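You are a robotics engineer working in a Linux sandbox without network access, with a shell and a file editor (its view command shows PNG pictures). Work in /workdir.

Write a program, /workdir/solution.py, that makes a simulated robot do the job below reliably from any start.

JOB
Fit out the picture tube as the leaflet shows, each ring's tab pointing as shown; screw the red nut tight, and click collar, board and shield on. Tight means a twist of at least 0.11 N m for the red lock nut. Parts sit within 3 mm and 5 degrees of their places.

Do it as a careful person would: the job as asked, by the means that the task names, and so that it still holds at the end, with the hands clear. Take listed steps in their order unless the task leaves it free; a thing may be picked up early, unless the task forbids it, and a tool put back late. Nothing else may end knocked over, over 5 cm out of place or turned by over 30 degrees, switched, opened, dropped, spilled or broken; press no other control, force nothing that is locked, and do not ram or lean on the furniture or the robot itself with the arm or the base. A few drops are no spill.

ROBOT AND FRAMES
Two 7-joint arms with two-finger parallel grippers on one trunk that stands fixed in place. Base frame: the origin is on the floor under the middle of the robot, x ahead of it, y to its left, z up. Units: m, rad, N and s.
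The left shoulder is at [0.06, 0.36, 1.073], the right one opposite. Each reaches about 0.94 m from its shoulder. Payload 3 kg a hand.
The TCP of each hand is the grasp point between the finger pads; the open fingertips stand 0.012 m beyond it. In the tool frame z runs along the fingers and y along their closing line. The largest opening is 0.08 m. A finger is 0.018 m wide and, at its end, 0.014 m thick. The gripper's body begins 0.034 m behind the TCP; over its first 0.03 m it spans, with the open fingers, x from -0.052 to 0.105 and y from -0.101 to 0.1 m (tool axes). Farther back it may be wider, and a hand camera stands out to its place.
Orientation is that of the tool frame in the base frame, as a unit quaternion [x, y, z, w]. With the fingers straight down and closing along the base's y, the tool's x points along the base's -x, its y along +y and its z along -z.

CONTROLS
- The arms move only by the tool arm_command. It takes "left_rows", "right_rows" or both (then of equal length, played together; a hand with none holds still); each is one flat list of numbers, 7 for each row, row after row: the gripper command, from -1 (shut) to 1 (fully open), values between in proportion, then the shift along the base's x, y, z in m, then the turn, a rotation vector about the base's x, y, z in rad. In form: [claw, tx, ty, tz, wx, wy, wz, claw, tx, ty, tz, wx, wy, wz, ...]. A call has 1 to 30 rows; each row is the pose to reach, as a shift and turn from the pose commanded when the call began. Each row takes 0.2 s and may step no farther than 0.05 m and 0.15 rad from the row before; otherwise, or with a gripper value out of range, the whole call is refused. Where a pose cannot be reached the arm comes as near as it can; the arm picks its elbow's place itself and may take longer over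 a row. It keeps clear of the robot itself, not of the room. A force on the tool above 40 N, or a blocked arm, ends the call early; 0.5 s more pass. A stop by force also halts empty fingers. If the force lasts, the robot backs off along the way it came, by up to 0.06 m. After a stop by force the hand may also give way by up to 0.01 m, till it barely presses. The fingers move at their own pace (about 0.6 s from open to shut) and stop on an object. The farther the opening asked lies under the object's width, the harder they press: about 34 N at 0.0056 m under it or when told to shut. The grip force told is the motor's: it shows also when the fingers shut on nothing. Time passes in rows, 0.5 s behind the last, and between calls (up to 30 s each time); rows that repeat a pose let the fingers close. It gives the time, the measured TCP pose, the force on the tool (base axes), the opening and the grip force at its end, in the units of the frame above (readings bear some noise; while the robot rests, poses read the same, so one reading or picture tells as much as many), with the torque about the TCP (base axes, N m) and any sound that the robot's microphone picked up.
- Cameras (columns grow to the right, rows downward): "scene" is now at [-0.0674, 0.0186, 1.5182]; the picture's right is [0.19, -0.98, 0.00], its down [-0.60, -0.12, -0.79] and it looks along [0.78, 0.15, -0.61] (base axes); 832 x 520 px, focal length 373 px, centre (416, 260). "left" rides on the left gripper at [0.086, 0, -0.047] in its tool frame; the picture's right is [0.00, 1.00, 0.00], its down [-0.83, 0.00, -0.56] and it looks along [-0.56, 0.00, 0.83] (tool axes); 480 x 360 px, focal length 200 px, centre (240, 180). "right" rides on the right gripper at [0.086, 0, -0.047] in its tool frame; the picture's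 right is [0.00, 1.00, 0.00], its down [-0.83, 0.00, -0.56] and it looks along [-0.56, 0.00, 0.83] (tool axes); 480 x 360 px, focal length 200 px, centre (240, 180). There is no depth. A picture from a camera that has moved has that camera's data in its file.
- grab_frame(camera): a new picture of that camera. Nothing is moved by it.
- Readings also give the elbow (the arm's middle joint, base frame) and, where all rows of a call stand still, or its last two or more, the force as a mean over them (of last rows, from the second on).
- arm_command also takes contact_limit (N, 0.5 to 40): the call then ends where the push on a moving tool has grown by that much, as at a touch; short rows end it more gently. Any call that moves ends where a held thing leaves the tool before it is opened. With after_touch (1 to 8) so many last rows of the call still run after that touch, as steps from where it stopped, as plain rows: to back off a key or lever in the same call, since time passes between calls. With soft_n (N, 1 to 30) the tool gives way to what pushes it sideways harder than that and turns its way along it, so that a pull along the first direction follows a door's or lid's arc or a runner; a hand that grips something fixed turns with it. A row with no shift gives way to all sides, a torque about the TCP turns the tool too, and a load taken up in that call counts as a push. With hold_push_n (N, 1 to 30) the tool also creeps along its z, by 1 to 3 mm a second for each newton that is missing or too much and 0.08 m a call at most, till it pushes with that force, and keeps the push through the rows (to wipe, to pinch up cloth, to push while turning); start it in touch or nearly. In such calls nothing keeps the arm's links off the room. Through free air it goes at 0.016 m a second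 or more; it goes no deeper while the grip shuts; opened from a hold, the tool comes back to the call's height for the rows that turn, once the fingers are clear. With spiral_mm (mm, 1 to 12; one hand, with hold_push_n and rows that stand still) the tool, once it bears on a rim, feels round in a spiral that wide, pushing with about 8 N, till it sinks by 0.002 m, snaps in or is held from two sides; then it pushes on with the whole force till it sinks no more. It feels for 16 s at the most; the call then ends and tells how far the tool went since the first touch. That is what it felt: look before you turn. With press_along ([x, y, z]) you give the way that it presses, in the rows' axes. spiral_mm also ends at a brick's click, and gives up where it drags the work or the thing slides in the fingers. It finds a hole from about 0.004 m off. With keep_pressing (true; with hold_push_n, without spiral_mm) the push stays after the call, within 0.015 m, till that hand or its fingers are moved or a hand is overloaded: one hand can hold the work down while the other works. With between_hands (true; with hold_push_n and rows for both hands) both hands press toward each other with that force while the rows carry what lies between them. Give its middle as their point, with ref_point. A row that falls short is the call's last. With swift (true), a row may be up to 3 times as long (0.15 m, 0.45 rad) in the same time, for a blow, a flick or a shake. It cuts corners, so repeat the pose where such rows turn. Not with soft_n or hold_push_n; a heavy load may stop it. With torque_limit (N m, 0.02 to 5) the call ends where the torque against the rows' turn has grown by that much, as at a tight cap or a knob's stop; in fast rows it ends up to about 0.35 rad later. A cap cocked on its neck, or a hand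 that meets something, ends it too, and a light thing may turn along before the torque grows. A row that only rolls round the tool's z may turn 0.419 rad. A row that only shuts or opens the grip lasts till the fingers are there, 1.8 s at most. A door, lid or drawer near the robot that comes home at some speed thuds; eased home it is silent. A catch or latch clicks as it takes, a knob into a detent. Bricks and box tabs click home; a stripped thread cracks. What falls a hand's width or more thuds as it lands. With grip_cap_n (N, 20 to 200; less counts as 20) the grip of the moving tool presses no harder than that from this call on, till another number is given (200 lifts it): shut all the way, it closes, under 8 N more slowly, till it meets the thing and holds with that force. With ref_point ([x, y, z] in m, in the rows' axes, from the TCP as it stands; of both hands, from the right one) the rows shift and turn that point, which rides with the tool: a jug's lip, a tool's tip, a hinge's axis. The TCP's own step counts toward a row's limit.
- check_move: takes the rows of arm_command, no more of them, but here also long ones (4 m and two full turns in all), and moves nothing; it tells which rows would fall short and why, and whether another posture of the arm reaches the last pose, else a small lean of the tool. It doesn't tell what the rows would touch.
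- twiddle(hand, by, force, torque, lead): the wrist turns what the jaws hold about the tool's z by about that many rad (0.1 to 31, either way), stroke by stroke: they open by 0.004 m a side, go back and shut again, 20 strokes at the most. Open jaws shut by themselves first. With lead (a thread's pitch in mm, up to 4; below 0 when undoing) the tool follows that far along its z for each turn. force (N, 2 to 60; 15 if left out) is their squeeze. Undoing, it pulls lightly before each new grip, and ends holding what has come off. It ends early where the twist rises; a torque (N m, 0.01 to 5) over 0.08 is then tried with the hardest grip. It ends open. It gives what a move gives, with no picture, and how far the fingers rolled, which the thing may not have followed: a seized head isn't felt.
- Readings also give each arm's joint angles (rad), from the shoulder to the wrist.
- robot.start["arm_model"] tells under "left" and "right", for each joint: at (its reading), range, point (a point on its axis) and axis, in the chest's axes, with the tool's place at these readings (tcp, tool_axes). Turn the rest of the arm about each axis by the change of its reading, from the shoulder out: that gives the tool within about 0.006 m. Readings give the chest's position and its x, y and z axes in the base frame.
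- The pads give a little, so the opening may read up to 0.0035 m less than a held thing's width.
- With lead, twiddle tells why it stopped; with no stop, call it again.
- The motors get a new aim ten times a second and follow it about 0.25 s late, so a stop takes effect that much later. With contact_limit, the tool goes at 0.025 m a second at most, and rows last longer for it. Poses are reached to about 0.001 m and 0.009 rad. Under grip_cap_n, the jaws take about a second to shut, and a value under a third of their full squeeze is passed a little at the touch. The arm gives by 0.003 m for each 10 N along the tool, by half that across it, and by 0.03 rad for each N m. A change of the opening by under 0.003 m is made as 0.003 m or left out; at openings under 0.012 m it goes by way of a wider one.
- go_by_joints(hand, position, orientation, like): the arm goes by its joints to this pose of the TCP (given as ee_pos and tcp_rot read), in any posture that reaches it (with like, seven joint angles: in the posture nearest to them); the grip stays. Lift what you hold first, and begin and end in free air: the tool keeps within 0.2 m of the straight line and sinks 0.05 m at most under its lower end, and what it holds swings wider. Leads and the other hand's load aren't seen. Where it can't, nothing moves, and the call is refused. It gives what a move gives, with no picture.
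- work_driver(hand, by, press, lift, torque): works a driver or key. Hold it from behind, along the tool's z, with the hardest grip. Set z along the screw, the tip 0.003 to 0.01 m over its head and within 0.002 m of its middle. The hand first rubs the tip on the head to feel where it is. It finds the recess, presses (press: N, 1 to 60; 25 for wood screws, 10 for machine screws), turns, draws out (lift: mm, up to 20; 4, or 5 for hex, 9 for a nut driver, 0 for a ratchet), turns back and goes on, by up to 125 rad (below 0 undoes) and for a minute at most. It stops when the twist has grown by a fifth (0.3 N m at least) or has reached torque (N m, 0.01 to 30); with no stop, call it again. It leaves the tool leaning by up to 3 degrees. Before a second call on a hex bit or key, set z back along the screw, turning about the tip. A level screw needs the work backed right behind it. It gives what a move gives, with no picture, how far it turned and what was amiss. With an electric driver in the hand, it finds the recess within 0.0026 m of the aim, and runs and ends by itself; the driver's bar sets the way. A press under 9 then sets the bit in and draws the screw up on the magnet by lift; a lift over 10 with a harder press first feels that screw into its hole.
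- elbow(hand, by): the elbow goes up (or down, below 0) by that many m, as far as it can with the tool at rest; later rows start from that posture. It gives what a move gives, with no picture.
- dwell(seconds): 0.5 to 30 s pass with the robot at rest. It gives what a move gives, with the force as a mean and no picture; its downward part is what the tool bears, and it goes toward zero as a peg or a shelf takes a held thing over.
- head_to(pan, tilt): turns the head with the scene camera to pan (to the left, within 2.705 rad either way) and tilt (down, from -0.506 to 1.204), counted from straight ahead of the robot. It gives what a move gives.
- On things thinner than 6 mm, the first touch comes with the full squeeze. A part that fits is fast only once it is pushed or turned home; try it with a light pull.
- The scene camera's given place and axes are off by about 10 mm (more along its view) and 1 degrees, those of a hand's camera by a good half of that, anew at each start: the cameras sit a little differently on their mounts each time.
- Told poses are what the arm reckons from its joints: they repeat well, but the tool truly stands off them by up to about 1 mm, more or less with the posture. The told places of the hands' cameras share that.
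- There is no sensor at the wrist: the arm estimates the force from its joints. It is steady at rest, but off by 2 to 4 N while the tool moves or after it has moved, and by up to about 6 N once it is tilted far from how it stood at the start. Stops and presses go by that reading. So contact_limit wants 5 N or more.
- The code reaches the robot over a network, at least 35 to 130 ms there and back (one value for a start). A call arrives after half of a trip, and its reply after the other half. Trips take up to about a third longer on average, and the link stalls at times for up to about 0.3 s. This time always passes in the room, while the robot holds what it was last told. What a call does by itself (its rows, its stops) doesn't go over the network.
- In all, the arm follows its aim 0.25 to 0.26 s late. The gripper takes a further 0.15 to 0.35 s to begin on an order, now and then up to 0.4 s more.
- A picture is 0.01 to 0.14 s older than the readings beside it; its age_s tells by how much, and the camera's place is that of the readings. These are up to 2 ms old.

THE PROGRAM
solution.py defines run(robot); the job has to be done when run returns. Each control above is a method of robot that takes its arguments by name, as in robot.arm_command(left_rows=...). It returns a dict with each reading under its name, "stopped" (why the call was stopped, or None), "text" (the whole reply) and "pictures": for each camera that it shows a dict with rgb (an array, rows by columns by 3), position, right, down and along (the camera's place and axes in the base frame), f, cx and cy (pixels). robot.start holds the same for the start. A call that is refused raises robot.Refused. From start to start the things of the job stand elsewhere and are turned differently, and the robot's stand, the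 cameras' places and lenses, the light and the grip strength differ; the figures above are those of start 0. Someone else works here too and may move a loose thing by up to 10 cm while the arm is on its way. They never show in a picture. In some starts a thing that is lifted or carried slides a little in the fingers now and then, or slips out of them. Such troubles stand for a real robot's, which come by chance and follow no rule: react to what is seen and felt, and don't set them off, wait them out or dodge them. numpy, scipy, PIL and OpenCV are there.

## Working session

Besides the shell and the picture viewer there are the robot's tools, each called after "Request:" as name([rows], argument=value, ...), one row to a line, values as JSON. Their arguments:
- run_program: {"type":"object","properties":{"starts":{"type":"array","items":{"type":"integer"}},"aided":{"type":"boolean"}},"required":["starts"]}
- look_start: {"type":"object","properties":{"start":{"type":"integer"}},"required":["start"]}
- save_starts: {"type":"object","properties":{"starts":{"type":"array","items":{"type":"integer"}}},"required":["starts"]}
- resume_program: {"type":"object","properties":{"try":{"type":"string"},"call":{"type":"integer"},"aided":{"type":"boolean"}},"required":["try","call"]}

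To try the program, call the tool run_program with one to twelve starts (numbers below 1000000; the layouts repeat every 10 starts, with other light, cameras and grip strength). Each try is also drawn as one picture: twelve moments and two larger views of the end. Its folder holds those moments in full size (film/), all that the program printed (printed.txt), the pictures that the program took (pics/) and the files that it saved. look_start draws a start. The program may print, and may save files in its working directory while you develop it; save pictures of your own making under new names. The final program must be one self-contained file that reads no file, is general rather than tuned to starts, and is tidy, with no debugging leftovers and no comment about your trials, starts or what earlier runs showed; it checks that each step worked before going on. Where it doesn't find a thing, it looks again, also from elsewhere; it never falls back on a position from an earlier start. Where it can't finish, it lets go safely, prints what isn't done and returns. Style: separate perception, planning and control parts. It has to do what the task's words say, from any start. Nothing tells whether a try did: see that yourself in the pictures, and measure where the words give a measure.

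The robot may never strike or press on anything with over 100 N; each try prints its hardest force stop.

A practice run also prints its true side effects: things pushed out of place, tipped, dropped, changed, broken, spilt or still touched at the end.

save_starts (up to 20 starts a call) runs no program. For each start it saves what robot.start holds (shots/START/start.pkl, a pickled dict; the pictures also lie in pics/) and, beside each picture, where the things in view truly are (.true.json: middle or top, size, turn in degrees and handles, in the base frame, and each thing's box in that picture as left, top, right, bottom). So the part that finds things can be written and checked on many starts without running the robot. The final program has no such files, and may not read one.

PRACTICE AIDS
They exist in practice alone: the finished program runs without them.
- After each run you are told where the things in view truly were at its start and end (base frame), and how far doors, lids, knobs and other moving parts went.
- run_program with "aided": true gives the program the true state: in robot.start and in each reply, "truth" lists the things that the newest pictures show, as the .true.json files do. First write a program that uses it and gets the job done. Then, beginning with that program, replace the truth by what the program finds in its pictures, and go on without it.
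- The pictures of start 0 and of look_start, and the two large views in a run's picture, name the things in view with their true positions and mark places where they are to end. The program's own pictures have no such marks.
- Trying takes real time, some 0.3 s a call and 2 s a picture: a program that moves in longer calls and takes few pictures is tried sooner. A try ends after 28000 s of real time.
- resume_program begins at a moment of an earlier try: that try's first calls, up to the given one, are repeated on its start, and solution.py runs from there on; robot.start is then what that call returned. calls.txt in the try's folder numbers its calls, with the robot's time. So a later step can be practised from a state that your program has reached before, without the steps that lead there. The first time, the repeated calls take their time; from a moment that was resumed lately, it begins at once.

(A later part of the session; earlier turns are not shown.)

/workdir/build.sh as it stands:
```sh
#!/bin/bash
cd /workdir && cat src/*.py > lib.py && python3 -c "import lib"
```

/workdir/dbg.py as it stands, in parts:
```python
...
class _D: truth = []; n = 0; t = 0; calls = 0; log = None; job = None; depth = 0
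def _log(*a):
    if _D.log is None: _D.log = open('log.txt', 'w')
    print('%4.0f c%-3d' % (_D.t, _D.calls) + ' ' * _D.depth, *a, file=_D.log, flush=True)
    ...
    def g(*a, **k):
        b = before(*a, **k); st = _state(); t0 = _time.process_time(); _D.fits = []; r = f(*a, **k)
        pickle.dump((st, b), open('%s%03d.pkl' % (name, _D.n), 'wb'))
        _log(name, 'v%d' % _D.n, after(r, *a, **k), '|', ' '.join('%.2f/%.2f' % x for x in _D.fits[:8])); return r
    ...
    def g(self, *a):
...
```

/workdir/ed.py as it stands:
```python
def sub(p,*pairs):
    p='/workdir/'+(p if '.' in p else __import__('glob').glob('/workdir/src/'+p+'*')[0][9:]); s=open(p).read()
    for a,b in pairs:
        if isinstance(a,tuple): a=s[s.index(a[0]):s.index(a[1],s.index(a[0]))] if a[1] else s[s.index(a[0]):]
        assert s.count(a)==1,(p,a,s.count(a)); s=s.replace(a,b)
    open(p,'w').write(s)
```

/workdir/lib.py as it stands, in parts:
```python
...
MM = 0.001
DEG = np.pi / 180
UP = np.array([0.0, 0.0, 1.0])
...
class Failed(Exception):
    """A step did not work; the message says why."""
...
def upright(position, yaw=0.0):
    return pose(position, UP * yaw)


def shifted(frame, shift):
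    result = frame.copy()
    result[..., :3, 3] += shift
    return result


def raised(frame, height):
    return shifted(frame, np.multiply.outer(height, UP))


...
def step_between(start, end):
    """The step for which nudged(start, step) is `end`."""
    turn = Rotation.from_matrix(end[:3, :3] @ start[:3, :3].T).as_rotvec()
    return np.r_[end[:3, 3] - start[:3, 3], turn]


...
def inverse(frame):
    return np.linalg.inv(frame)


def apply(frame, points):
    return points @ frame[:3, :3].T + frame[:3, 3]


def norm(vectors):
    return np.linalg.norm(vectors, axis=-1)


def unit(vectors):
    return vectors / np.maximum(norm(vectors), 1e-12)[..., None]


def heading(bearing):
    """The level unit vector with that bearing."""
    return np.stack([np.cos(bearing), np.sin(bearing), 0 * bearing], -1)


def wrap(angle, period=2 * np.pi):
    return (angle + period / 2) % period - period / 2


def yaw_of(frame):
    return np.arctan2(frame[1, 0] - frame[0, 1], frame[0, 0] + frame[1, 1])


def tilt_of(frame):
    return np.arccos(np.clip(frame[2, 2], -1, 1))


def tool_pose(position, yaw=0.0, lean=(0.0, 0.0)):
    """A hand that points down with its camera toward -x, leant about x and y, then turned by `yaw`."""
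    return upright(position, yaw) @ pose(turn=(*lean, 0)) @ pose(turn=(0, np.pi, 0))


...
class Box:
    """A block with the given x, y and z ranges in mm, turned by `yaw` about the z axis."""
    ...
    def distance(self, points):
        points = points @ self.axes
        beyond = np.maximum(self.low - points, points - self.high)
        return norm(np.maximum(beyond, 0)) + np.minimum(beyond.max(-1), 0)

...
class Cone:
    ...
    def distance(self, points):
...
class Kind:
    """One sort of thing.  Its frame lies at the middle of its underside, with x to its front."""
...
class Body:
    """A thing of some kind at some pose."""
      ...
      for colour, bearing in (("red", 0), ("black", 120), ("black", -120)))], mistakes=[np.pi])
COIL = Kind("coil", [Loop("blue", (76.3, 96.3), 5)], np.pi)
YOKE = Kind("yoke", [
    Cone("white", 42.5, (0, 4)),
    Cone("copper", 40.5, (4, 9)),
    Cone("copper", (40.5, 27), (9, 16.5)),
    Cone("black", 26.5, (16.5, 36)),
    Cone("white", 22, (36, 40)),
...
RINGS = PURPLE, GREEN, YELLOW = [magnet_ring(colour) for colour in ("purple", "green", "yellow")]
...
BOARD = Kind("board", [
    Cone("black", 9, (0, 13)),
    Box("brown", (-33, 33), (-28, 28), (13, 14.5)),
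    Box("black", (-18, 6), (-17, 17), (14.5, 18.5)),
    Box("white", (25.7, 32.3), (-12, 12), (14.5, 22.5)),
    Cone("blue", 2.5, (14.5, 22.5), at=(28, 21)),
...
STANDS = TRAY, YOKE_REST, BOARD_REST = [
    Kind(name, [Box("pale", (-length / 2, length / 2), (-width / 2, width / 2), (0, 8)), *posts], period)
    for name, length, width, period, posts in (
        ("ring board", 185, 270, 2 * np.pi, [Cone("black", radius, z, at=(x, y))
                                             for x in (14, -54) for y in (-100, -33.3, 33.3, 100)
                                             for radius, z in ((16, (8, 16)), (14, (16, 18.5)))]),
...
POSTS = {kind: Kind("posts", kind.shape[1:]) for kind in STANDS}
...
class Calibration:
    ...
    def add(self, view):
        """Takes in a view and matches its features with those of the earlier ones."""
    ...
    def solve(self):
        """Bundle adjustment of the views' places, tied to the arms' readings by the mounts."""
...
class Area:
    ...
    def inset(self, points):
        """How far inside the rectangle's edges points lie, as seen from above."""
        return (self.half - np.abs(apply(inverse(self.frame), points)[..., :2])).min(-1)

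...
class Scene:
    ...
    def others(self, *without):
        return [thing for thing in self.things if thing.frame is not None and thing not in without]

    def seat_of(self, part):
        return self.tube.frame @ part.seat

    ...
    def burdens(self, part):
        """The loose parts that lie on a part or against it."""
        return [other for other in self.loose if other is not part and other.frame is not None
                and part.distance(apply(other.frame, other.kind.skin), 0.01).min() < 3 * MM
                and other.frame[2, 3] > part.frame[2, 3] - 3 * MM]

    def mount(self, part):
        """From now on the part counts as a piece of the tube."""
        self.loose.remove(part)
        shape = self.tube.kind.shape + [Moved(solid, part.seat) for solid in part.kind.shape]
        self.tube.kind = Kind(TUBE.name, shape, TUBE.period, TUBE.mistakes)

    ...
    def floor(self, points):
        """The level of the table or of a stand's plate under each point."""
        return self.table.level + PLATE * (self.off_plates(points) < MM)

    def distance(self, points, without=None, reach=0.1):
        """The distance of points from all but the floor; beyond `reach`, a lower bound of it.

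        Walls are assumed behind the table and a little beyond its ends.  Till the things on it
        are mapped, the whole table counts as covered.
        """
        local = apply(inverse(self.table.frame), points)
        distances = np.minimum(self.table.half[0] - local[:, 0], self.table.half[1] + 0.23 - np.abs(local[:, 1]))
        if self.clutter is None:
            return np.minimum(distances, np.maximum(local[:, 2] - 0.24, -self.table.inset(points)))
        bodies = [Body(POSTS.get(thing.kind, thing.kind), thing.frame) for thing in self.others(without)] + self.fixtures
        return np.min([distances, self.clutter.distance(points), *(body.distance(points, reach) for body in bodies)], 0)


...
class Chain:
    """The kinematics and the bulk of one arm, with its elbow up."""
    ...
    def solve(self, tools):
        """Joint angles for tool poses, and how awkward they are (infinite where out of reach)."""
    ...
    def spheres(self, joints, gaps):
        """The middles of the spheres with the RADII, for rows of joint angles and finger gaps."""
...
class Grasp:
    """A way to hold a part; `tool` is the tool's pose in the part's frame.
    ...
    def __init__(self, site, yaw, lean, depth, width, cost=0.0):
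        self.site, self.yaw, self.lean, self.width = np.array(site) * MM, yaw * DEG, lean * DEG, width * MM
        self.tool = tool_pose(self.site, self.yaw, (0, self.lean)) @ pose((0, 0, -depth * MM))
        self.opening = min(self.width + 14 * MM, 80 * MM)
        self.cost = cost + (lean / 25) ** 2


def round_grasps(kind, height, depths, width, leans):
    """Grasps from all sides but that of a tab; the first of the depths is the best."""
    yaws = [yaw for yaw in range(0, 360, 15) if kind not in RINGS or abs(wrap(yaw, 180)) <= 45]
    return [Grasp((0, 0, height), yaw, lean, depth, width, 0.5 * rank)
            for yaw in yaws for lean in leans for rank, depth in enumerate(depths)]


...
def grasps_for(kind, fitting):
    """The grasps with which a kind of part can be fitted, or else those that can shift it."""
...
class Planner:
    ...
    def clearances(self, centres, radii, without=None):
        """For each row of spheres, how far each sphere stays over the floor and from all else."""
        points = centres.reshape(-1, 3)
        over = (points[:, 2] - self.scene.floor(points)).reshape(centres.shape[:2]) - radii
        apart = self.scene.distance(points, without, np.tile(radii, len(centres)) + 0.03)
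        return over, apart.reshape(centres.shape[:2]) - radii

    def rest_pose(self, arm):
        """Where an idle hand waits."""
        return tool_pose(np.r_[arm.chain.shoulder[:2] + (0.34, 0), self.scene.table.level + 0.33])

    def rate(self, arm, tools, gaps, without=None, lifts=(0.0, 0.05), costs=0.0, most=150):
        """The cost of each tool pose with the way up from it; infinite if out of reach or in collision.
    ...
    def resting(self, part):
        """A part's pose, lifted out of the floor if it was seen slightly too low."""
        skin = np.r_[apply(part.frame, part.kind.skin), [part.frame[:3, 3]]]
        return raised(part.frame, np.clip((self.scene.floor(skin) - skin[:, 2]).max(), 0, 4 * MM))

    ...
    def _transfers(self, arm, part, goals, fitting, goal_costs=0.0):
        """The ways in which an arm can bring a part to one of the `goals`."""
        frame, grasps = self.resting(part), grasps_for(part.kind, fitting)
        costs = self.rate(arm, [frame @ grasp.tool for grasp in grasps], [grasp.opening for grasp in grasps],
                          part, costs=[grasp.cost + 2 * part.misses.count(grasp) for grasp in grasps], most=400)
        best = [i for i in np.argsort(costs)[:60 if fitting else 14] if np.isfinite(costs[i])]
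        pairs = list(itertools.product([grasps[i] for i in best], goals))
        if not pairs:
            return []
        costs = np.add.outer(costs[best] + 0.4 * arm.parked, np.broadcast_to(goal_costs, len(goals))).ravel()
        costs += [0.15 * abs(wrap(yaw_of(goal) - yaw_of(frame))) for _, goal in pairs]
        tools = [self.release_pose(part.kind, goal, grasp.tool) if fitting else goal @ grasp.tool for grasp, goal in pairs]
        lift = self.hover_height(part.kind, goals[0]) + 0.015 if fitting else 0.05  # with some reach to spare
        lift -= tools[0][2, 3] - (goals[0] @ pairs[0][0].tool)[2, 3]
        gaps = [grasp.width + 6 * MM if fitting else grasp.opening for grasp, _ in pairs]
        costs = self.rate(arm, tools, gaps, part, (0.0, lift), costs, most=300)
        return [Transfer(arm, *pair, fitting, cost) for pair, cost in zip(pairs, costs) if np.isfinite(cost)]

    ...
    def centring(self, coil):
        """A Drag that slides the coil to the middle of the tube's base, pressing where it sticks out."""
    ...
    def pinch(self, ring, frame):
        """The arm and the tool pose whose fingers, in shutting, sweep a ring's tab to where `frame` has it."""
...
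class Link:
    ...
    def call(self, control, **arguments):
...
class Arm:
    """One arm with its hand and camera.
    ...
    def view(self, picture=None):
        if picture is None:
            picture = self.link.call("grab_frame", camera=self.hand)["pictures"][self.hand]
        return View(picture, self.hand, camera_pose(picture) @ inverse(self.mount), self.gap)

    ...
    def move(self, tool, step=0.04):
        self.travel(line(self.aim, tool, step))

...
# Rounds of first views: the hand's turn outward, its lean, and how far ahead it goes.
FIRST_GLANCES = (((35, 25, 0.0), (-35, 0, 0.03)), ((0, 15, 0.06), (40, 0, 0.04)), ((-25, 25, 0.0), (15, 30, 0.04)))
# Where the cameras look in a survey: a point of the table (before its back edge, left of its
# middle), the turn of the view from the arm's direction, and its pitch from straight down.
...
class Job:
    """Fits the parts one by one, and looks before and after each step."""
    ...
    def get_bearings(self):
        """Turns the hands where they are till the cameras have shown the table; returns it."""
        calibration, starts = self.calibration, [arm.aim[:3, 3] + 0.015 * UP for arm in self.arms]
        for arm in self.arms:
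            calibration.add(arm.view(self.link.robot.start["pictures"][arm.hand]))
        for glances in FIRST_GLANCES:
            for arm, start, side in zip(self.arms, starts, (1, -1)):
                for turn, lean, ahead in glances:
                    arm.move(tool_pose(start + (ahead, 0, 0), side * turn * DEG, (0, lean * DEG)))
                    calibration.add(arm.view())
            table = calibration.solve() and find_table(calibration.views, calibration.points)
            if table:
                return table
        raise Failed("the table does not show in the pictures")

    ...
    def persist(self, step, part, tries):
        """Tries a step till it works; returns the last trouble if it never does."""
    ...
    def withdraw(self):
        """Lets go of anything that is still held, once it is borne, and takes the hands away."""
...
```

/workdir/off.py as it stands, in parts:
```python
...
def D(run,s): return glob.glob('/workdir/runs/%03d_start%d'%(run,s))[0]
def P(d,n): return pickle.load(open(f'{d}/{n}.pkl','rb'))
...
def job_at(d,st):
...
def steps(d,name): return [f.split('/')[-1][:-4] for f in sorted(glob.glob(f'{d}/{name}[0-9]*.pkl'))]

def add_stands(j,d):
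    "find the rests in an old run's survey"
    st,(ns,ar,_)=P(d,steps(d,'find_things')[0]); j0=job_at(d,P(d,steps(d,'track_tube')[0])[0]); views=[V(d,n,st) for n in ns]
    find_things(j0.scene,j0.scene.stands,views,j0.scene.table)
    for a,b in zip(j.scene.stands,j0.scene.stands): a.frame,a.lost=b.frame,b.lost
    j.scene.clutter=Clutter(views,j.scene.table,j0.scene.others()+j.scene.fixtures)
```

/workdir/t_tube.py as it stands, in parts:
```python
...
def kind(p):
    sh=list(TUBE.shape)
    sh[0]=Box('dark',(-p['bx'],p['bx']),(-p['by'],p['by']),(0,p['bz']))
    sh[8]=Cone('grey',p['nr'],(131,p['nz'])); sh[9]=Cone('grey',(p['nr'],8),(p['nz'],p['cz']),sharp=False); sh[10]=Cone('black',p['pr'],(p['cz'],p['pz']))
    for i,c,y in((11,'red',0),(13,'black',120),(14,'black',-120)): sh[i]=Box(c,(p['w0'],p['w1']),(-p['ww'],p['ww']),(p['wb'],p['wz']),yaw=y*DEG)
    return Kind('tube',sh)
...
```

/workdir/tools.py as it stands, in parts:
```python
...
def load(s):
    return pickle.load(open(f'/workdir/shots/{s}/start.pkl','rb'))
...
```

View /workdir/v/a.png

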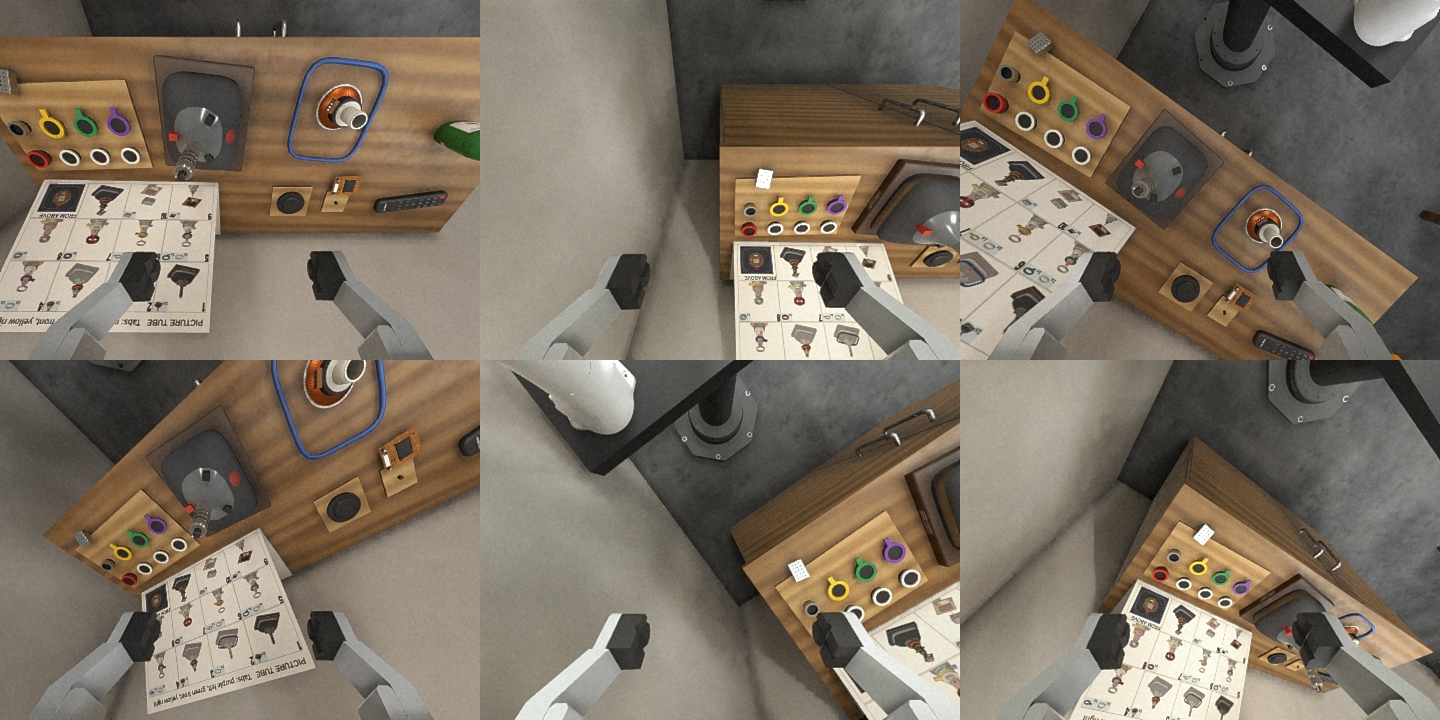

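```bash
cd /workdir && export OMP_NUM_THREADS=1 && python3 - <<'E'
from ed import sub
sub('70',('''FIRST_GLANCES = (((35, 25, 0.0), (-35, 0, 0.03)), ((0, 15, 0.06), (40, 0, 0.04)), ((-25, 25, 0.0), (15, 30, 0.04)))
''','''FIRST_GLANCES = (((35, 25, 0.0), (0, 15, 0.06), (-35, 0, 0.03)),
                 ((-25, 25, 0.0), (15, 30, 0.04), (40, 0, 0.04)),
                 ((20, 10, -0.04), (0, 25, -0.02), (-20, 10, -0.04)))
'''),
(('''        calibration, starts = self.calibration''','''            table = calibration.solve()'''),
'''        calibration, starts = self.calibration, []
        for arm in self.arms:
            calibration.add(arm.view(self.link.robot.start["pictures"][arm.hand]))
            outward = (arm.aim[:3, 3] - arm.chain.shoulder) * [1, 1, 0]
            starts.append(arm.aim[:3, 3] + 0.015 * UP - max(norm(outward) - 0.52, 0) * unit(outward))
        for glances in FIRST_GLANCES:
            for arm, start, side in zip(self.arms, starts, (1, -1)):
                for turn, lean, ahead in glances:
                    with contextlib.suppress(Failed):
                        arm.move(tool_pose(start + (ahead, 0, 0), side * turn * DEG, (0, lean * DEG)))
                        calibration.add(arm.view())
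'''),
('"""Turns the hands where they are till','"""Turns the hands about where they are till'))
sub('20',('''COIL = Kind("coil"''','''# What the tube's funnel bulges beyond those blocks; it counts only where room for the hands is sought.
BULGE = Kind("funnel", [Box(None, (-x, x), (-y, y), z) for x, y, z in ((50, 89, (22, 48)), (44, 82, (48, 58)), (36, 74, (58, 68)))])
COIL = Kind("coil"'''))
sub('40',('''        bodies = [Body(POSTS.get(thing.kind, thing.kind), thing.frame) for thing in self.others(without)] + self.fixtures
''','''        bodies = [Body(POSTS.get(thing.kind, thing.kind), thing.frame) for thing in self.others(without)]
        bodies += [Body(BULGE, self.tube.frame), *self.fixtures]
'''))
sub('52',('''        self.cost = cost + (lean / 25) ** 2
''','''        self.cost = cost + (lean / 25) ** 2

    def likeness(self, other):
        """1 for the same grasp, a half for one that closes along the same line, else 0."""
        alike = abs(wrap(self.yaw - other.yaw, np.pi)) < 25 * DEG and norm(self.site - other.site) < 15 * MM
        return (alike + (self is other)) / 2
'''))
sub('54',('''        costs = self.rate(arm, [frame @ grasp.tool for grasp in grasps], [grasp.opening for grasp in grasps],
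                          part, costs=[grasp.cost + 2 * part.misses.count(grasp) for grasp in grasps], most=400)
''','''        costs = [grasp.cost + 2.5 * sum(map(grasp.likeness, part.misses)) for grasp in grasps]
        costs = self.rate(arm, [frame @ grasp.tool for grasp in grasps], [grasp.opening for grasp in grasps],
                          part, costs=costs, most=400)
'''))
E
./build.sh; cat > t_yoke.py <<'E'
from off import *
import lib,sys
rng=np.random.default_rng(0)
for run,s in [(30,53),(25,43),(25,49),(22,29),(23,33)]:
    d=D(run,s)
    for f in steps(d,'confirm'):
        st,b=P(d,f)
        if b[0]==1 and not st['loose'][0]: break
    j=job_at(d,st); pl=j.planner; p=j.scene.parts[1]; f0=p.frame.copy()
    for a in j.arms: a.aim=pl.rest_pose(a)
    out=[]
    for k in range(10):
        p.frame=shifted(f0,rng.normal(0,0.004,3)*[1,1,0.3]*(k>0))
        grasps=grasps_for(YOKE,False); fr=pl.resting(p); best=[]
        for arm in j.arms:
            c=pl.rate(arm,[fr@g.tool for g in grasps],[g.opening for g in grasps],p,costs=[g.cost for g in grasps],most=400); g=grasps[c.argmin()]
            best.append((c.min(),arm.hand[0],np.isfinite(c).sum(),round(g.yaw/DEG),round(g.lean/DEG)))
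        out.append('%.1f %s n%d y%d l%d'%min(best))
    print(run,s,f0[:3,3].round(3),round(tilt_of(f0)/DEG),out,flush=True)
E
python3 t_yoke.py
```

```text
30 53 [0.94 0.12 0.87] 10 ['4.7 l n1 y15 l-49', '4.7 l n1 y15 l-49', 'inf l n0 y0 l0', '4.4 l n1 y15 l-49', '3.6 l n2 y15 l-42', '4.5 l n1 y15 l-49', '4.7 l n1 y15 l-49', 'inf l n0 y0 l0', 'inf l n0 y0 l0', '4.5 l n1 y15 l-49']
25 43 [0.94 0.12 0.87] 10 ['4.7 l n1 y255 l-49', 'inf l n0 y0 l0', '4.5 l n1 y255 l-49', 'inf l n0 y0 l0', 'inf l n0 y0 l0', '4.5 l n1 y255 l-49', '6.3 l n2 y270 l-42', '4.4 l n1 y255 l-49', '4.4 l n1 y255 l-49', 'inf l n0 y0 l0']
25 49 [0.93 0.2  0.86] 4 ['4.6 l n3 y225 l-49', '4.5 l n3 y225 l-49', '5.1 l n2 y240 l-49', '3.4 l n4 y225 l-42', '6.3 l n1 y240 l-49', '3.8 l n3 y225 l-42', '5.0 l n3 y240 l-49', '4.4 l n2 y225 l-49', '3.8 l n4 y225 l-42', '6.4 l n1 y240 l-49']
22 29 [0.93 0.2  0.86] 4 ['5.0 l n2 y225 l-49', '4.7 l n2 y225 l-49', '4.9 l n2 y225 l-49', '3.7 l n3 y225 l-42', '4.6 l n2 y225 l-49', '3.6 l n3 y225 l-42', '3.3 l n3 y225 l-42', '5.0 l n2 y225 l-49', '5.0 l n2 y225 l-49', '5.3 l n3 y45 l49']
23 33 [0.94 0.12 0.87] 9 ['4.7 l n2 y60 l-42', '4.8 l n5 y45 l-49', '4.7 l n5 y60 l-35', '5.4 l n2 y60 l-49', '3.9 l n2 y60 l-42', '3.9 l n2 y60 l-42', '4.0 l n5 y60 l-35', '4.4 l n2 y60 l-42', '5.0 l n2 y60 l-49', '5.1 l n2 y60 l-49']
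```

```bash
cd /workdir && export OMP_NUM_THREADS=1 && cat > t.py <<'E'
from off import *
import lib,sys
for run,s in [(30,53),(25,49)]:
    d=D(run,s)
    for f in steps(d,'confirm'):
        st,b=P(d,f)
        if b[0]==1 and not st['loose'][0]: break
    j=job_at(d,st); pl=j.planner; sc=j.scene; p=sc.parts[1]; fr=pl.resting(p)
    print(run,s,fr[:3,3].round(3),fr[:3,2].round(2),yaw_of(fr)/DEG, 'tube',sc.tube.frame[:3,3].round(3),'back',(sc.table.frame[0,3]+sc.table.half[0]).round(3))
    for arm in j.arms:
      print(arm.hand)
      for lean in (-28,-35,-42,-49,-56,-63,-70,-77):
        row=''
        for wy in np.arange(-75,76,5):
            g=Grasp((0,0,66),wy-yaw_of(fr)/DEG,lean,4,28.6); T=(fr@g.tool)[None]
            ch='.'
            for lift in (0,0.05):
                q,strain=arm.chain.solve(raised(T,lift))
                if np.isinf(strain[0]): ch='R' if lift==0 else 'r'; break
                over,apart=pl.clearances(arm.chain.spheres(q,g.opening),Chain.RADII,p)
                if (over-3*MM*(Chain.RADII>0)).min()<-0.3*MM: ch='F'; break
                if apart.min()<0.7*MM:
                    c=arm.chain.spheres(q,g.opening)[0][apart[0].argmin()][None]
                    ds={'T':sc.tube.distance(c)[0],'L':sc.fixtures[0].distance(c)[0],'C':sc.clutter.distance(c)[0],'W':sc.table.half[0]-apply(inverse(sc.table.frame),c)[0,0]}
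                    ch=min(ds,key=ds.get); break
            row+=ch
        print('%4d'%lean,row)
E
python3 t.py
```

```text
30 53 [0.94 0.12 0.87] [-0.09 -0.15  0.98] -67.11624692791855 tube [0.71 0.04 0.86] back 1.08
left
 -28 RRRRRRRRRRRRRRRRRRRRRRRRRRRRRRR
 -35 RRRRRRRRRRTTTTRRRRRRRRRRRRRRRRR
 -42 RRRRRR.TTTTTTTTTTTRRRRRRRRRRRRR
 -49 RRRRR..TRRRRRRTTTTTRRRRRRRRRRRR
 -56 RRRR...RRRRRRRRTTFFFRRRRRRRRRRR
 -63 RRR....RRRRRRRRFFFFFRRRRRRRRRRR
 -70 RRRFFFFFRRRRRRRRRRRFFRRRRRRRRRR
 -77 RRRFFFFFFRRRRRRRRRRRRRRRRRRRRRR
right
 -28 RRRRRRRRRRRRRRRRRRRRRRRRRRRRRRR
 -35 RRRRRRRRRRRRRRRRRRRRRRRRRRRRRRR
 -42 RRRRRRRRRRRRRRRRRRRRRRRRRRRRRRR
 -49 RRRRRRRRRRRRRRRRRRRRRRRRRRRRRRR
 -56 RRRRRRRRRRRRRRRRRRRRRRRRRRRRRRR
 -63 RRRRRRRRRRRRRRRRRRRRRRRRRRRRRRR
 -70 RRRRRRRRRRRRRRRRRRRRRRRRRRRRRRR
 -77 RRRRRRRRRRRRRRRRRRRRRRRRRRRRRRR
25 49 [0.93 0.2  0.86] [-0.   -0.07  1.  ] 75.78517982657549 tube [0.72 0.17 0.86] back 1.035
left
 -28 RRRRRRRRRTTTTTTTTRRRRRRRRRRRRRR
 -35 RRRRRRTTTTTTTTTTTTTTLRRRRRRRRRR
 -42 RRRR..TTTTTTRRTTTTTTTLRRRRRRRRR
 -49 RRR....TTRRRRRRRRLLLLTLRRRRRRRR
 -56 RRR....TTRRRRRRRRTLLFFFFRRRRRRR
 -63 RRFFFFFFFRRRRRRRRFFFFFFFRRRRRRR
 -70 RRFFFFFFFRRRRRRRRRRRRRRFRRRRRRR
 -77 RRFFFFFFFFFRRRRRRRRRRRRRRRRRRRR
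right
 -28 RRRRRRRRRRRRRRRRRRRRRRRRRRRRRRR
 -35 RRRRRRRRRRRRRRRRRRRRRRRRRRRRRRR
 -42 RRRRRRRRRRRRRRRRRRRRRRRRRRRRRRR
 -49 RRRRRRRRRRRRRRRRRRRRRRRRRRRRRRR
 -56 RRRRRRRRRRRRRRRRRRRRRRRRRRRRRRR
 -63 RRRRRRRRRRRRRRRRRRRRRRRRRRRRRRR
 -70 RRRRRRRRRRRRRRRRRRRRRRRRRRRRRRR
 -77 RRRRRRRRRRRRRRRRRRRRRRRRRRRRRRR
```

```bash
cd /workdir && export OMP_NUM_THREADS=1 && python3 - <<'E'
from ed import sub
sub('52',('''def round_grasps(kind, height, depths, width, leans):
    """Grasps from all sides but that of a tab; the first of the depths is the best."""
    yaws = [yaw for yaw in range(0, 360, 15) if''','''def round_grasps(kind, height, depths, width, leans, step=15):
    """Grasps from all sides but that of a tab; the first of the depths is the best."""
    yaws = [yaw for yaw in range(0, 360, step) if'''),
('''        return round_grasps(kind, 66, (4,), 28.6, steep)
''','''        return round_grasps(kind, 66, (4,), 28.6, steep[:5]) + round_grasps(kind, 66, (4,), 28.6, (*steep[5:], -56, -63), 5)
'''))
E
./build.sh; python3 t_yoke.py; for a in "23 31" "25 48"; do set -- $a; grep -E "track_tube|find_things" runs/0$1_start$2/log.txt | cut -c1-110 | head -6; done
```

```text
30 53 [0.94 0.12 0.87] 10 ['4.7 l n11 y15 l-49', '4.7 l n10 y15 l-49', '4.8 l n10 y20 l-49', '4.4 l n12 y15 l-49', '3.6 l n13 y15 l-42', '4.5 l n12 y15 l-49', '4.6 l n12 y20 l-49', '5.2 l n7 y20 l-49', '4.9 l n8 y20 l-49', '4.5 l n13 y15 l-49']
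25 43 [0.94 0.12 0.87] 10 ['4.0 l n11 y260 l-42', '4.5 l n9 y260 l-49', '3.8 l n12 y260 l-42', '4.9 l n7 y260 l-49', '4.7 l n8 y265 l-42', '3.6 l n13 y260 l-42', '4.8 l n9 y265 l-49', '3.6 l n12 y260 l-42', '3.5 l n14 y260 l-42', '4.7 l n7 y260 l-49']
25 49 [0.93 0.2  0.86] 4 ['3.5 l n13 y230 l-42', '3.3 l n15 y230 l-42', '3.6 l n11 y235 l-42', '3.1 l n19 y230 l-35', '4.1 l n9 y235 l-42', '3.2 l n15 y230 l-42', '3.3 l n14 y235 l-42', '3.3 l n14 y230 l-42', '3.2 l n16 y230 l-42', '4.1 l n9 y235 l-49']
22 29 [0.93 0.2  0.86] 4 ['3.4 l n13 y230 l-42', '3.2 l n14 y230 l-42', '3.5 l n12 y230 l-42', '3.1 l n17 y230 l-42', '3.5 l n12 y230 l-42', '3.3 l n16 y230 l-42', '3.1 l n17 y230 l-42', '3.4 l n13 y230 l-42', '3.7 l n11 y230 l-42', '3.6 l n12 y230 l-42']
23 33 [0.94 0.12 0.87] 9 ['3.8 l n12 y55 l-42', '3.4 l n17 y55 l-42', '3.4 l n17 y55 l-42', '3.6 l n14 y55 l-42', '3.8 l n14 y55 l-42', '3.9 l n13 y60 l-42', '2.9 l n21 y55 l-35', '4.4 l n12 y60 l-42', '4.5 l n9 y55 l-49', '3.8 l n13 y55 l-42']
  36 c26   find_things v14 tube [728, 196, 860]; coil [674, 441, 860]; yoke [700, 483, 863]; purple ring [680,
  65 c32   track_tube v17 [727.6, 196.2, 860.3] y176 t0 ERR [60.7 -8.8  0.3] yaw 0 tilt 0 LOST | 0.16/0.18
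  70 c36    find_things v19 tube [667, 205, 860]; coil [674, 441, 860]; yoke [700, 483, 863]; purple ring [680
  79 c42   track_tube v22 [666.6, 205.1, 860.4] y176 t0 ERR [-0.4  1.   0.4] yaw -0 tilt 0 | 0.63/0.83
 101 c58    track_tube v26 [667.0, 204.6, 860.4] y176 t0 ERR [0.  0.4 0.4] yaw -0 tilt 0 | 0.59/0.79
 120 c65   track_tube v27 [666.9, 204.5, 860.4] y176 t0 ERR [0.9 0.4 0.4] yaw -0 tilt 0 | 0.50/0.63
  40 c28   find_things v14 tube [672, 147, 860]; coil [731, 472, 860]; yoke [784, 361, 866]; purple ring [687,
  75 c34   track_tube v17 [671.8, 146.9, 860.1] y-6 t0 LOST | -0.03/0.05
  81 c38    find_things v19 tube [704, 201, 860]; coil [731, 472, 860]; yoke [784, 361, 866]; purple ring [687
  90 c44   track_tube v22 [704.0, 200.6, 860.3] y-8 t0 | 0.62/0.83
 143 c79    track_tube v30 [704.2, 200.4, 860.3] y-8 t0 | 0.66/0.86
 162 c86   track_tube v31 [704.5, 200.0, 860.3] y-8 t0 | 0.44/0.68
```

```bash
cd /workdir && export OMP_NUM_THREADS=1 && cat > t_sim.py <<'E'
"kinematic whole-job simulation. usage: t_sim.py layouts seeds [tube|parts]"
import sys,time,os
from off import *
import lib
SRC={0:(30,50),1:(30,51),2:(25,42),3:(30,53),4:(30,54),5:(25,45),6:(30,56),7:(30,57),8:(25,48),9:(25,49)}
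class SimArm(Arm):
    tool=property(lambda s:s.aim); joints=property(lambda s:s.chain.solve(s.aim[None])[0][0])
    gap=property(lambda s:s.opening if s.opening>0 else s.width)
    def follow(s,tools,**o): s.aim=list(tools)[-1]; s.parked=False
    def settle(s,t): s.aim=t
    def sink(s,level,beyond=0): s.aim=raised(s.aim,level-s.aim[2,3]); return beyond==8*MM
    def set_fingers(s,o):
        s.opening=o
        if o>0: s.load=None
    def press(s,f,tools=None,**o):
        s.link.clicked=True
        if tools: s.aim=tools[-1]
    def twist(s,*a): return True
    def take_posture(s,j): pass
class SimJob(Job):
    def look(s,arm): return None
    def find(s,t): t.lost=False
    def take(s,part,plan): plan.arm.width=plan.grasp.width; s.out.append('%s:%s%s%.1f'%(part.kind.name[:3],plan.arm.hand[0],'' if plan.fits else '>',plan.cost)); Job.take(s,part,plan)
    def drag(s,part,plan):
        plan.arm.width=0; c=s.link.clicked; Job.drag(s,part,plan); s.link.clicked=c; s.out.append('%s:drag'%part.kind.name[:3])
        if part.kind is not COIL: part.frame=upright(np.r_[part.frame[:2,3],s.scene.table.level],yaw_of(part.frame)+plan.turn)
    def inspect(s,arm,part):
        part.frame=s.scene.seat_of(part); part.lost=False
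        try:
            if part.kind is COIL:
                for k in range(4): part.frame=shifted(s.scene.seat_of(part),2.5*MM*heading(0.5+k*np.pi/2)); s.planner.centring(part)
            if part.kind in RINGS: s.planner.pinch(part,part.frame)
        except Failed as e: s.out.append('(%s)'%e)
        part.frame=s.scene.seat_of(part)
        return True
    def survey(s): pass
    def gauge_tube(s): pass
    def recover(s): 
        s.out.append('RECOVER'); Job.recover(s)
lib.confirm=lambda *a:None; lib.held_pose=lambda *a:None; lib.track_tube=lambda *a:None
def base(L):
    d=D(*SRC[L]); f='v/sim%d.pkl'%L
    if not os.path.exists(f):
        st=P(d,steps(d,'track_tube')[0])[0]; j=job_at(d,st)
        if SRC[L][0]<26: add_stands(j,d)
        sc=j.scene; st['frames']=[t.frame for t in [sc.tube,sc.stands[0],*sc.parts,*sc.stands[1:]]]; st['lost']=[x is None for x in st['frames']]
        pickle.dump((st,sc.clutter.corner,np.float16(sc.clutter.grid)),open(f,'wb'))
    st,c,g=pickle.load(open(f,'rb')); j=job_at(d,st); j.scene.clutter.corner,j.scene.clutter.grid=c,np.float64(g)
    j.__class__=SimJob; j.out=[]
    for a in j.arms: a.__class__=SimArm; a.aim=j.planner.rest_pose(a); a.parked=True; a.width=0; a.opening=0.04
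    return j
def displace(j,t,rng):
    sc=j.scene; f0=t.frame; fl=sc.floor
    for _ in range(500):
        sh=rng.uniform(0.04,0.1)*heading(rng.uniform(0,7)); f=shifted(f0,sh)
        if t is not sc.tube: f=upright(np.r_[f[:2,3],sc.floor(f[None,:3,3])[0]],yaw_of(f0)+rng.uniform(-1,1))
        pts=apply(f,t.kind.skin); low=pts[pts[:,2]<f[2,3]+0.025]
        bodies=[b for b in sc.others(t) if b.kind not in STANDS or t is sc.tube]+sc.fixtures+[Body(POSTS[b.kind],b.frame) for b in sc.stands if b.frame is not None]
        room=min(min(b.distance(pts).min() for b in bodies),sc.clutter.distance(pts).min(),min(Body(t.kind,f).distance(apply(b.frame,b.kind.skin)).min() for b in bodies))
        if room>6*MM and sc.table.inset(pts).min()>0.005 and np.ptp(sc.floor(low))<MM: t.frame=f; return sh
def one(L,seed,mode):
    j=base(L); rng=np.random.default_rng(seed*10+L); t0=time.time(); note=''
    if seed and mode=='tube': note=displace(j,j.scene.tube,rng); note=None if note is None else (note[:2]*1000).round()
    if mode=='parts':
        for i in (1,10,11,0,8,9,2):
            if not j.scene.burdens(j.scene.parts[i]): displace(j,j.scene.parts[i],rng)
    return j,note
if __name__=='__main__':
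  for seed in eval(sys.argv[2]):
    for L in eval(sys.argv[1]):
        j,note=one(L,seed,sys.argv[3]); t0=time.time()
        try: j.run(); j.withdraw(); r='ok'
        except Failed as e: r='FAIL %s'%e
        o=[x for x in j.out if not (x[:3] in('spa','pur','gre','yel','nut','col') and '>' not in x and float(x[5:])<4)] 
        print('L%d s%d'%(L,seed),note,r,'%.0fs'%(time.time()-t0),' '.join(o)[:260],flush=True)
E
(timeout 570 python3 t_sim.py "range(0,5)" "range(0,3)" tube > v/s1.txt 2>&1 &) ; timeout 570 python3 t_sim.py "range(5,10)" "range(0,3)" tube > v/s2.txt 2>&1; sleep 5; cat v/s1.txt v/s2.txt
```

```text
L0 s0  ok 28s yok:l>0.5 coi:l0.6 boa:drag boa:l>2.7 yok:l1.0 nut:r>1.3 boa:l0.1 shi:r>2.2 shi:l1.3
L1 s0  ok 15s coi:l0.9 yok:l0.9 boa:l0.3 shi:r>1.6 shi:l1.4
L2 s0  ok 38s yok:l>0.6 coi:l1.4 boa:drag boa:l>5.8 yok:l0.9 nut:r>0.8 boa:l0.2 shi:l2.5
L3 s0  ok 32s coi:l0.8 boa:drag yok:l>4.8 yok:l1.0 boa:l1.8 shi:r>4.5 shi:l2.7
L4 s0  ok 23s yok:l>0.7 coi:l0.6 boa:drag boa:l>5.3 yok:l1.1 boa:l0.5 shi:l1.1
L0 s1 [-9. 48.] ok 30s yok:l>0.5 coi:l0.8 boa:drag boa:l>4.6 yok:l1.0 nut:r>1.0 boa:l0.3 shi:r>1.7 shi:l1.4
L1 s1 [-45. -17.] ok 14s coi:l0.9 yok:l0.9 boa:l0.3 shi:r>1.6 shi:l1.4
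L2 s1 None ok 34s yok:l>0.6 coi:l1.4 boa:drag boa:l>5.8 yok:l0.9 nut:r>0.8 boa:l0.2 shi:l2.5
L3 s1 [42. 15.] FAIL the shield is out of reach 25s coi:l0.8 boa:drag yok:l>6.7 yok:l1.1 boa:l2.0 RECOVER RECOVER RECOVER RECOVER RECOVER RECOVER RECOVER RECOVER
L4 s1 [48. -9.] ok 24s yok:l>0.7 coi:l0.6 boa:drag boa:drag yok:l1.1 col:r>1.0 boa:l0.1 shi:l1.1
L0 s2 [-6. 42.] ok 28s yok:l>0.5 coi:l0.6 boa:drag boa:l>6.0 yok:l1.0 nut:r>1.0 boa:l0.3 shi:r>1.8 shi:l1.4
L1 s2 [-55.  -9.] ok 13s coi:l0.9 yok:l0.9 boa:l0.3 shi:r>1.6 shi:l1.4
L2 s2 None ok 29s yok:l>0.6 coi:l1.4 boa:drag boa:l>5.8 yok:l0.9 nut:r>0.8 boa:l0.2 shi:l2.5
L3 s2 [33. 34.] FAIL the yoke is out of reach 4s coi:l0.8 boa:drag RECOVER RECOVER RECOVER RECOVER RECOVER RECOVER RECOVER RECOVER
L4 s2 [21. 59.] ok 27s yok:l>0.7 coi:l2.1 boa:drag boa:drag boa:l>1.3 yok:l1.1 nut:r>1.0 col:r>0.9 boa:l0.0 shi:l1.1
L5 s0  ok 21s coi:l0.8 yok:l0.9 boa:l1.2 shi:r>0.6 shi:l2.7
L6 s0  ok 26s yok:l>0.6 coi:l0.6 boa:l>0.7 yok:l1.1 boa:l0.5 shi:r>0.8 shi:l2.9
L7 s0  ok 29s coi:r0.8 boa:r>4.0 yok:r1.4 boa:r0.1 shi:r>2.7 shi:r0.9
L8 s0  ok 45s yok:l>0.6 coi:l0.6 boa:drag boa:drag boa:drag RECOVER RECOVER yok:l1.3 boa:l>3.6 boa:l0.6 shi:l>2.2 shi:l1.0
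L9 s0  ok 20s coi:l0.9 yok:l>3.9 yok:l1.1 boa:l0.8 shi:l1.2
L5 s1 [39. 63.] ok 26s coi:l1.2 yok:l0.9 nut:r>0.8 col:r>0.7 boa:l0.8 shi:r>0.6 shi:l2.7
L6 s1 [-35.  30.] ok 26s yok:l>0.6 coi:l0.6 boa:l>0.7 yok:l1.1 boa:l0.5 shi:r>0.8 shi:l2.9
L7 s1 [34. 29.] ok 24s coi:r0.8 boa:r>4.7 yok:r1.4 boa:r0.1 shi:r>2.3 shi:r1.8
L8 s1 [48. 31.] ok 39s yok:l>0.6 coi:l0.6 boa:drag boa:drag boa:drag RECOVER RECOVER yok:l1.3 boa:l>3.6 nut:r>1.4 boa:l0.2 shi:l1.0
L9 s1 [-11. -42.] ok 17s coi:l0.9 yok:l>3.0 yok:l1.2 boa:l0.8 shi:l2.5
L5 s2 [ 9. 39.] ok 17s coi:l0.8 yok:l0.9 boa:l1.2 shi:r>0.6 shi:l2.7
L6 s2 [ 32. -29.] ok 21s yok:l>0.6 coi:l0.6 boa:l>0.7 yok:l1.1 boa:l0.5 shi:r>0.8 shi:l2.9
L7 s2 [ 7. 40.] ok 19s coi:r0.8 boa:r>3.6 yok:r1.4 boa:r0.4 shi:r>2.7 shi:r1.4
L8 s2 [43. 22.] ok 36s yok:l>0.6 coi:l0.6 boa:drag boa:drag boa:drag RECOVER RECOVER yok:l1.3 boa:l>3.6 nut:r>1.4 boa:l0.2 shi:l1.0
L9 s2 [-52.  12.] ok 22s coi:l0.8 yok:l>3.0 yok:l1.1 boa:l0.8 shi:l1.3
```

```bash
cd /workdir && export OMP_NUM_THREADS=1 && python3 - <<'E'
from ed import sub
sub('52',('''        return flat_grasps(13.75, (3, 6, 8.5), (66, 56), (0,), (0,))
''','''        return flat_grasps(13.75, (3, 6, 8.5), (66, 56), (0,), (0, -18, 18), 3)
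'''),
('''        return flat_grasps(9, (7, 9), (27.6, 37.6), (0,), (0,) if fitting else slight)
''','''        return flat_grasps(9, (7, 9), (27.6, 37.6), (0,), (0, -18, 18) if fitting else slight, 3 * fitting)
'''),
('''def flat_grasps(height, depths, sizes, offsets, leans):
    """Grasps across either side of a rectangle, at its middle or off it."""''','''def flat_grasps(height, depths, sizes, offsets, leans, lean_cost=0):
    """Grasps across either side of a rectangle, at its middle or off it."""'''),
('''width, cost + 0.5 * rank)
                   for lean in leans for rank, depth in enumerate(depths)]''','''width, cost + 0.5 * rank + lean_cost * bool(lean))
                   for lean in leans for rank, depth in enumerate(depths)]'''))
E
./build.sh; cat > drop.py <<'E'


# ---- drop test (practice only) ----
_rng = np.random.default_rng()
class _T: armed = None; done = set(); p = 0.6; kinds = None
_travel = Arm.travel
def _tr(self, tools):
    part = self.load
    if _T.armed is not None and part is _T.armed and len(tools) > 4:
        _T.armed = None; _T.done.add(id(part)); k = int(_rng.integers(1, len(tools)))
        rows = []
        for i, t in enumerate(tools[:k + 3]):
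            rows += [-1.0 if i < k else float(min((self.gap + 0.008) / 0.04 - 1, 1)), *map(float, step_between(self.aim, t))]
        try: self.link.call('arm_command', **{self.hand + '_rows': rows})
        except Failed as e: _log('NOTE no drop', e); return _travel(self, tools)
        self.aim, self.opening, self.parked = self.tool, 0, False
        part.frame, part.lost, self.load = self.tool @ self.grip, True, None
        self.set_fingers(0)
        _log('NOTE DROPPED', part.kind.name, 'row %d/%d' % (k, len(tools)), np.round(tools[k][:3, 3] * 1000), 'rel tube', np.round(apply(inverse(_D.job.scene.tube.frame), tools[k][:3, 3]) * 1000))
        raise Failed('the %s was dropped' % part.kind.name)
    return _travel(self, tools)
Arm.travel = _tr
_lu = Job.line_up
def _l(self, arm, turn):
    part = arm.load
    if id(part) not in _T.done:
        _T.done.add(id(part))
        if _rng.random() < _T.p and (not _T.kinds or part.kind.name in _T.kinds): _T.armed = part
    return _lu(self, arm, turn)
Job.line_up = _l
def _jr(self):
    self.survey(); self.gauge_tube(); sc = self.scene
    board = sc.parts[10]
    for i, part in enumerate(sc.parts):
        self.link.clicked = False
        trouble = self.persist(self.attempt, part, 5)
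        if trouble:
            print('GAVE UP', part.kind.name, trouble); _log('NOTE GAVE UP', part.kind.name, trouble)
            if part.kind in (YOKE, BOARD): return
            sc.loose.remove(part)
            if 2 <= i <= 7:
                for q in sc.parts[i + 1:9]: q.seat = raised(q.seat, -4.2 * MM)
            continue
        sc.mount(part)
        if part.kind in (COIL, YOKE): self.persist(self.lay_ready, board, 2)
Job.run = _jr
E
cat > mkdrop.sh <<'E'
#!/bin/bash
cd /workdir && ./build.sh && cat lib.py dbg.py drop.py > solution.py && echo "$1" >> solution.py && python3 -c "import solution"
E
chmod +x mkdrop.sh; ./mkdrop.sh "_T.p=0.7"; timeout 200 python3 t_sim.py "[3]" "[1]" tube
```

```text
L3 s1 [42. 15.] ok 22s coi:l0.8 boa:drag yok:l>6.7 yok:l1.1 boa:l2.0 shi:r>4.4 shi:l6.5
```

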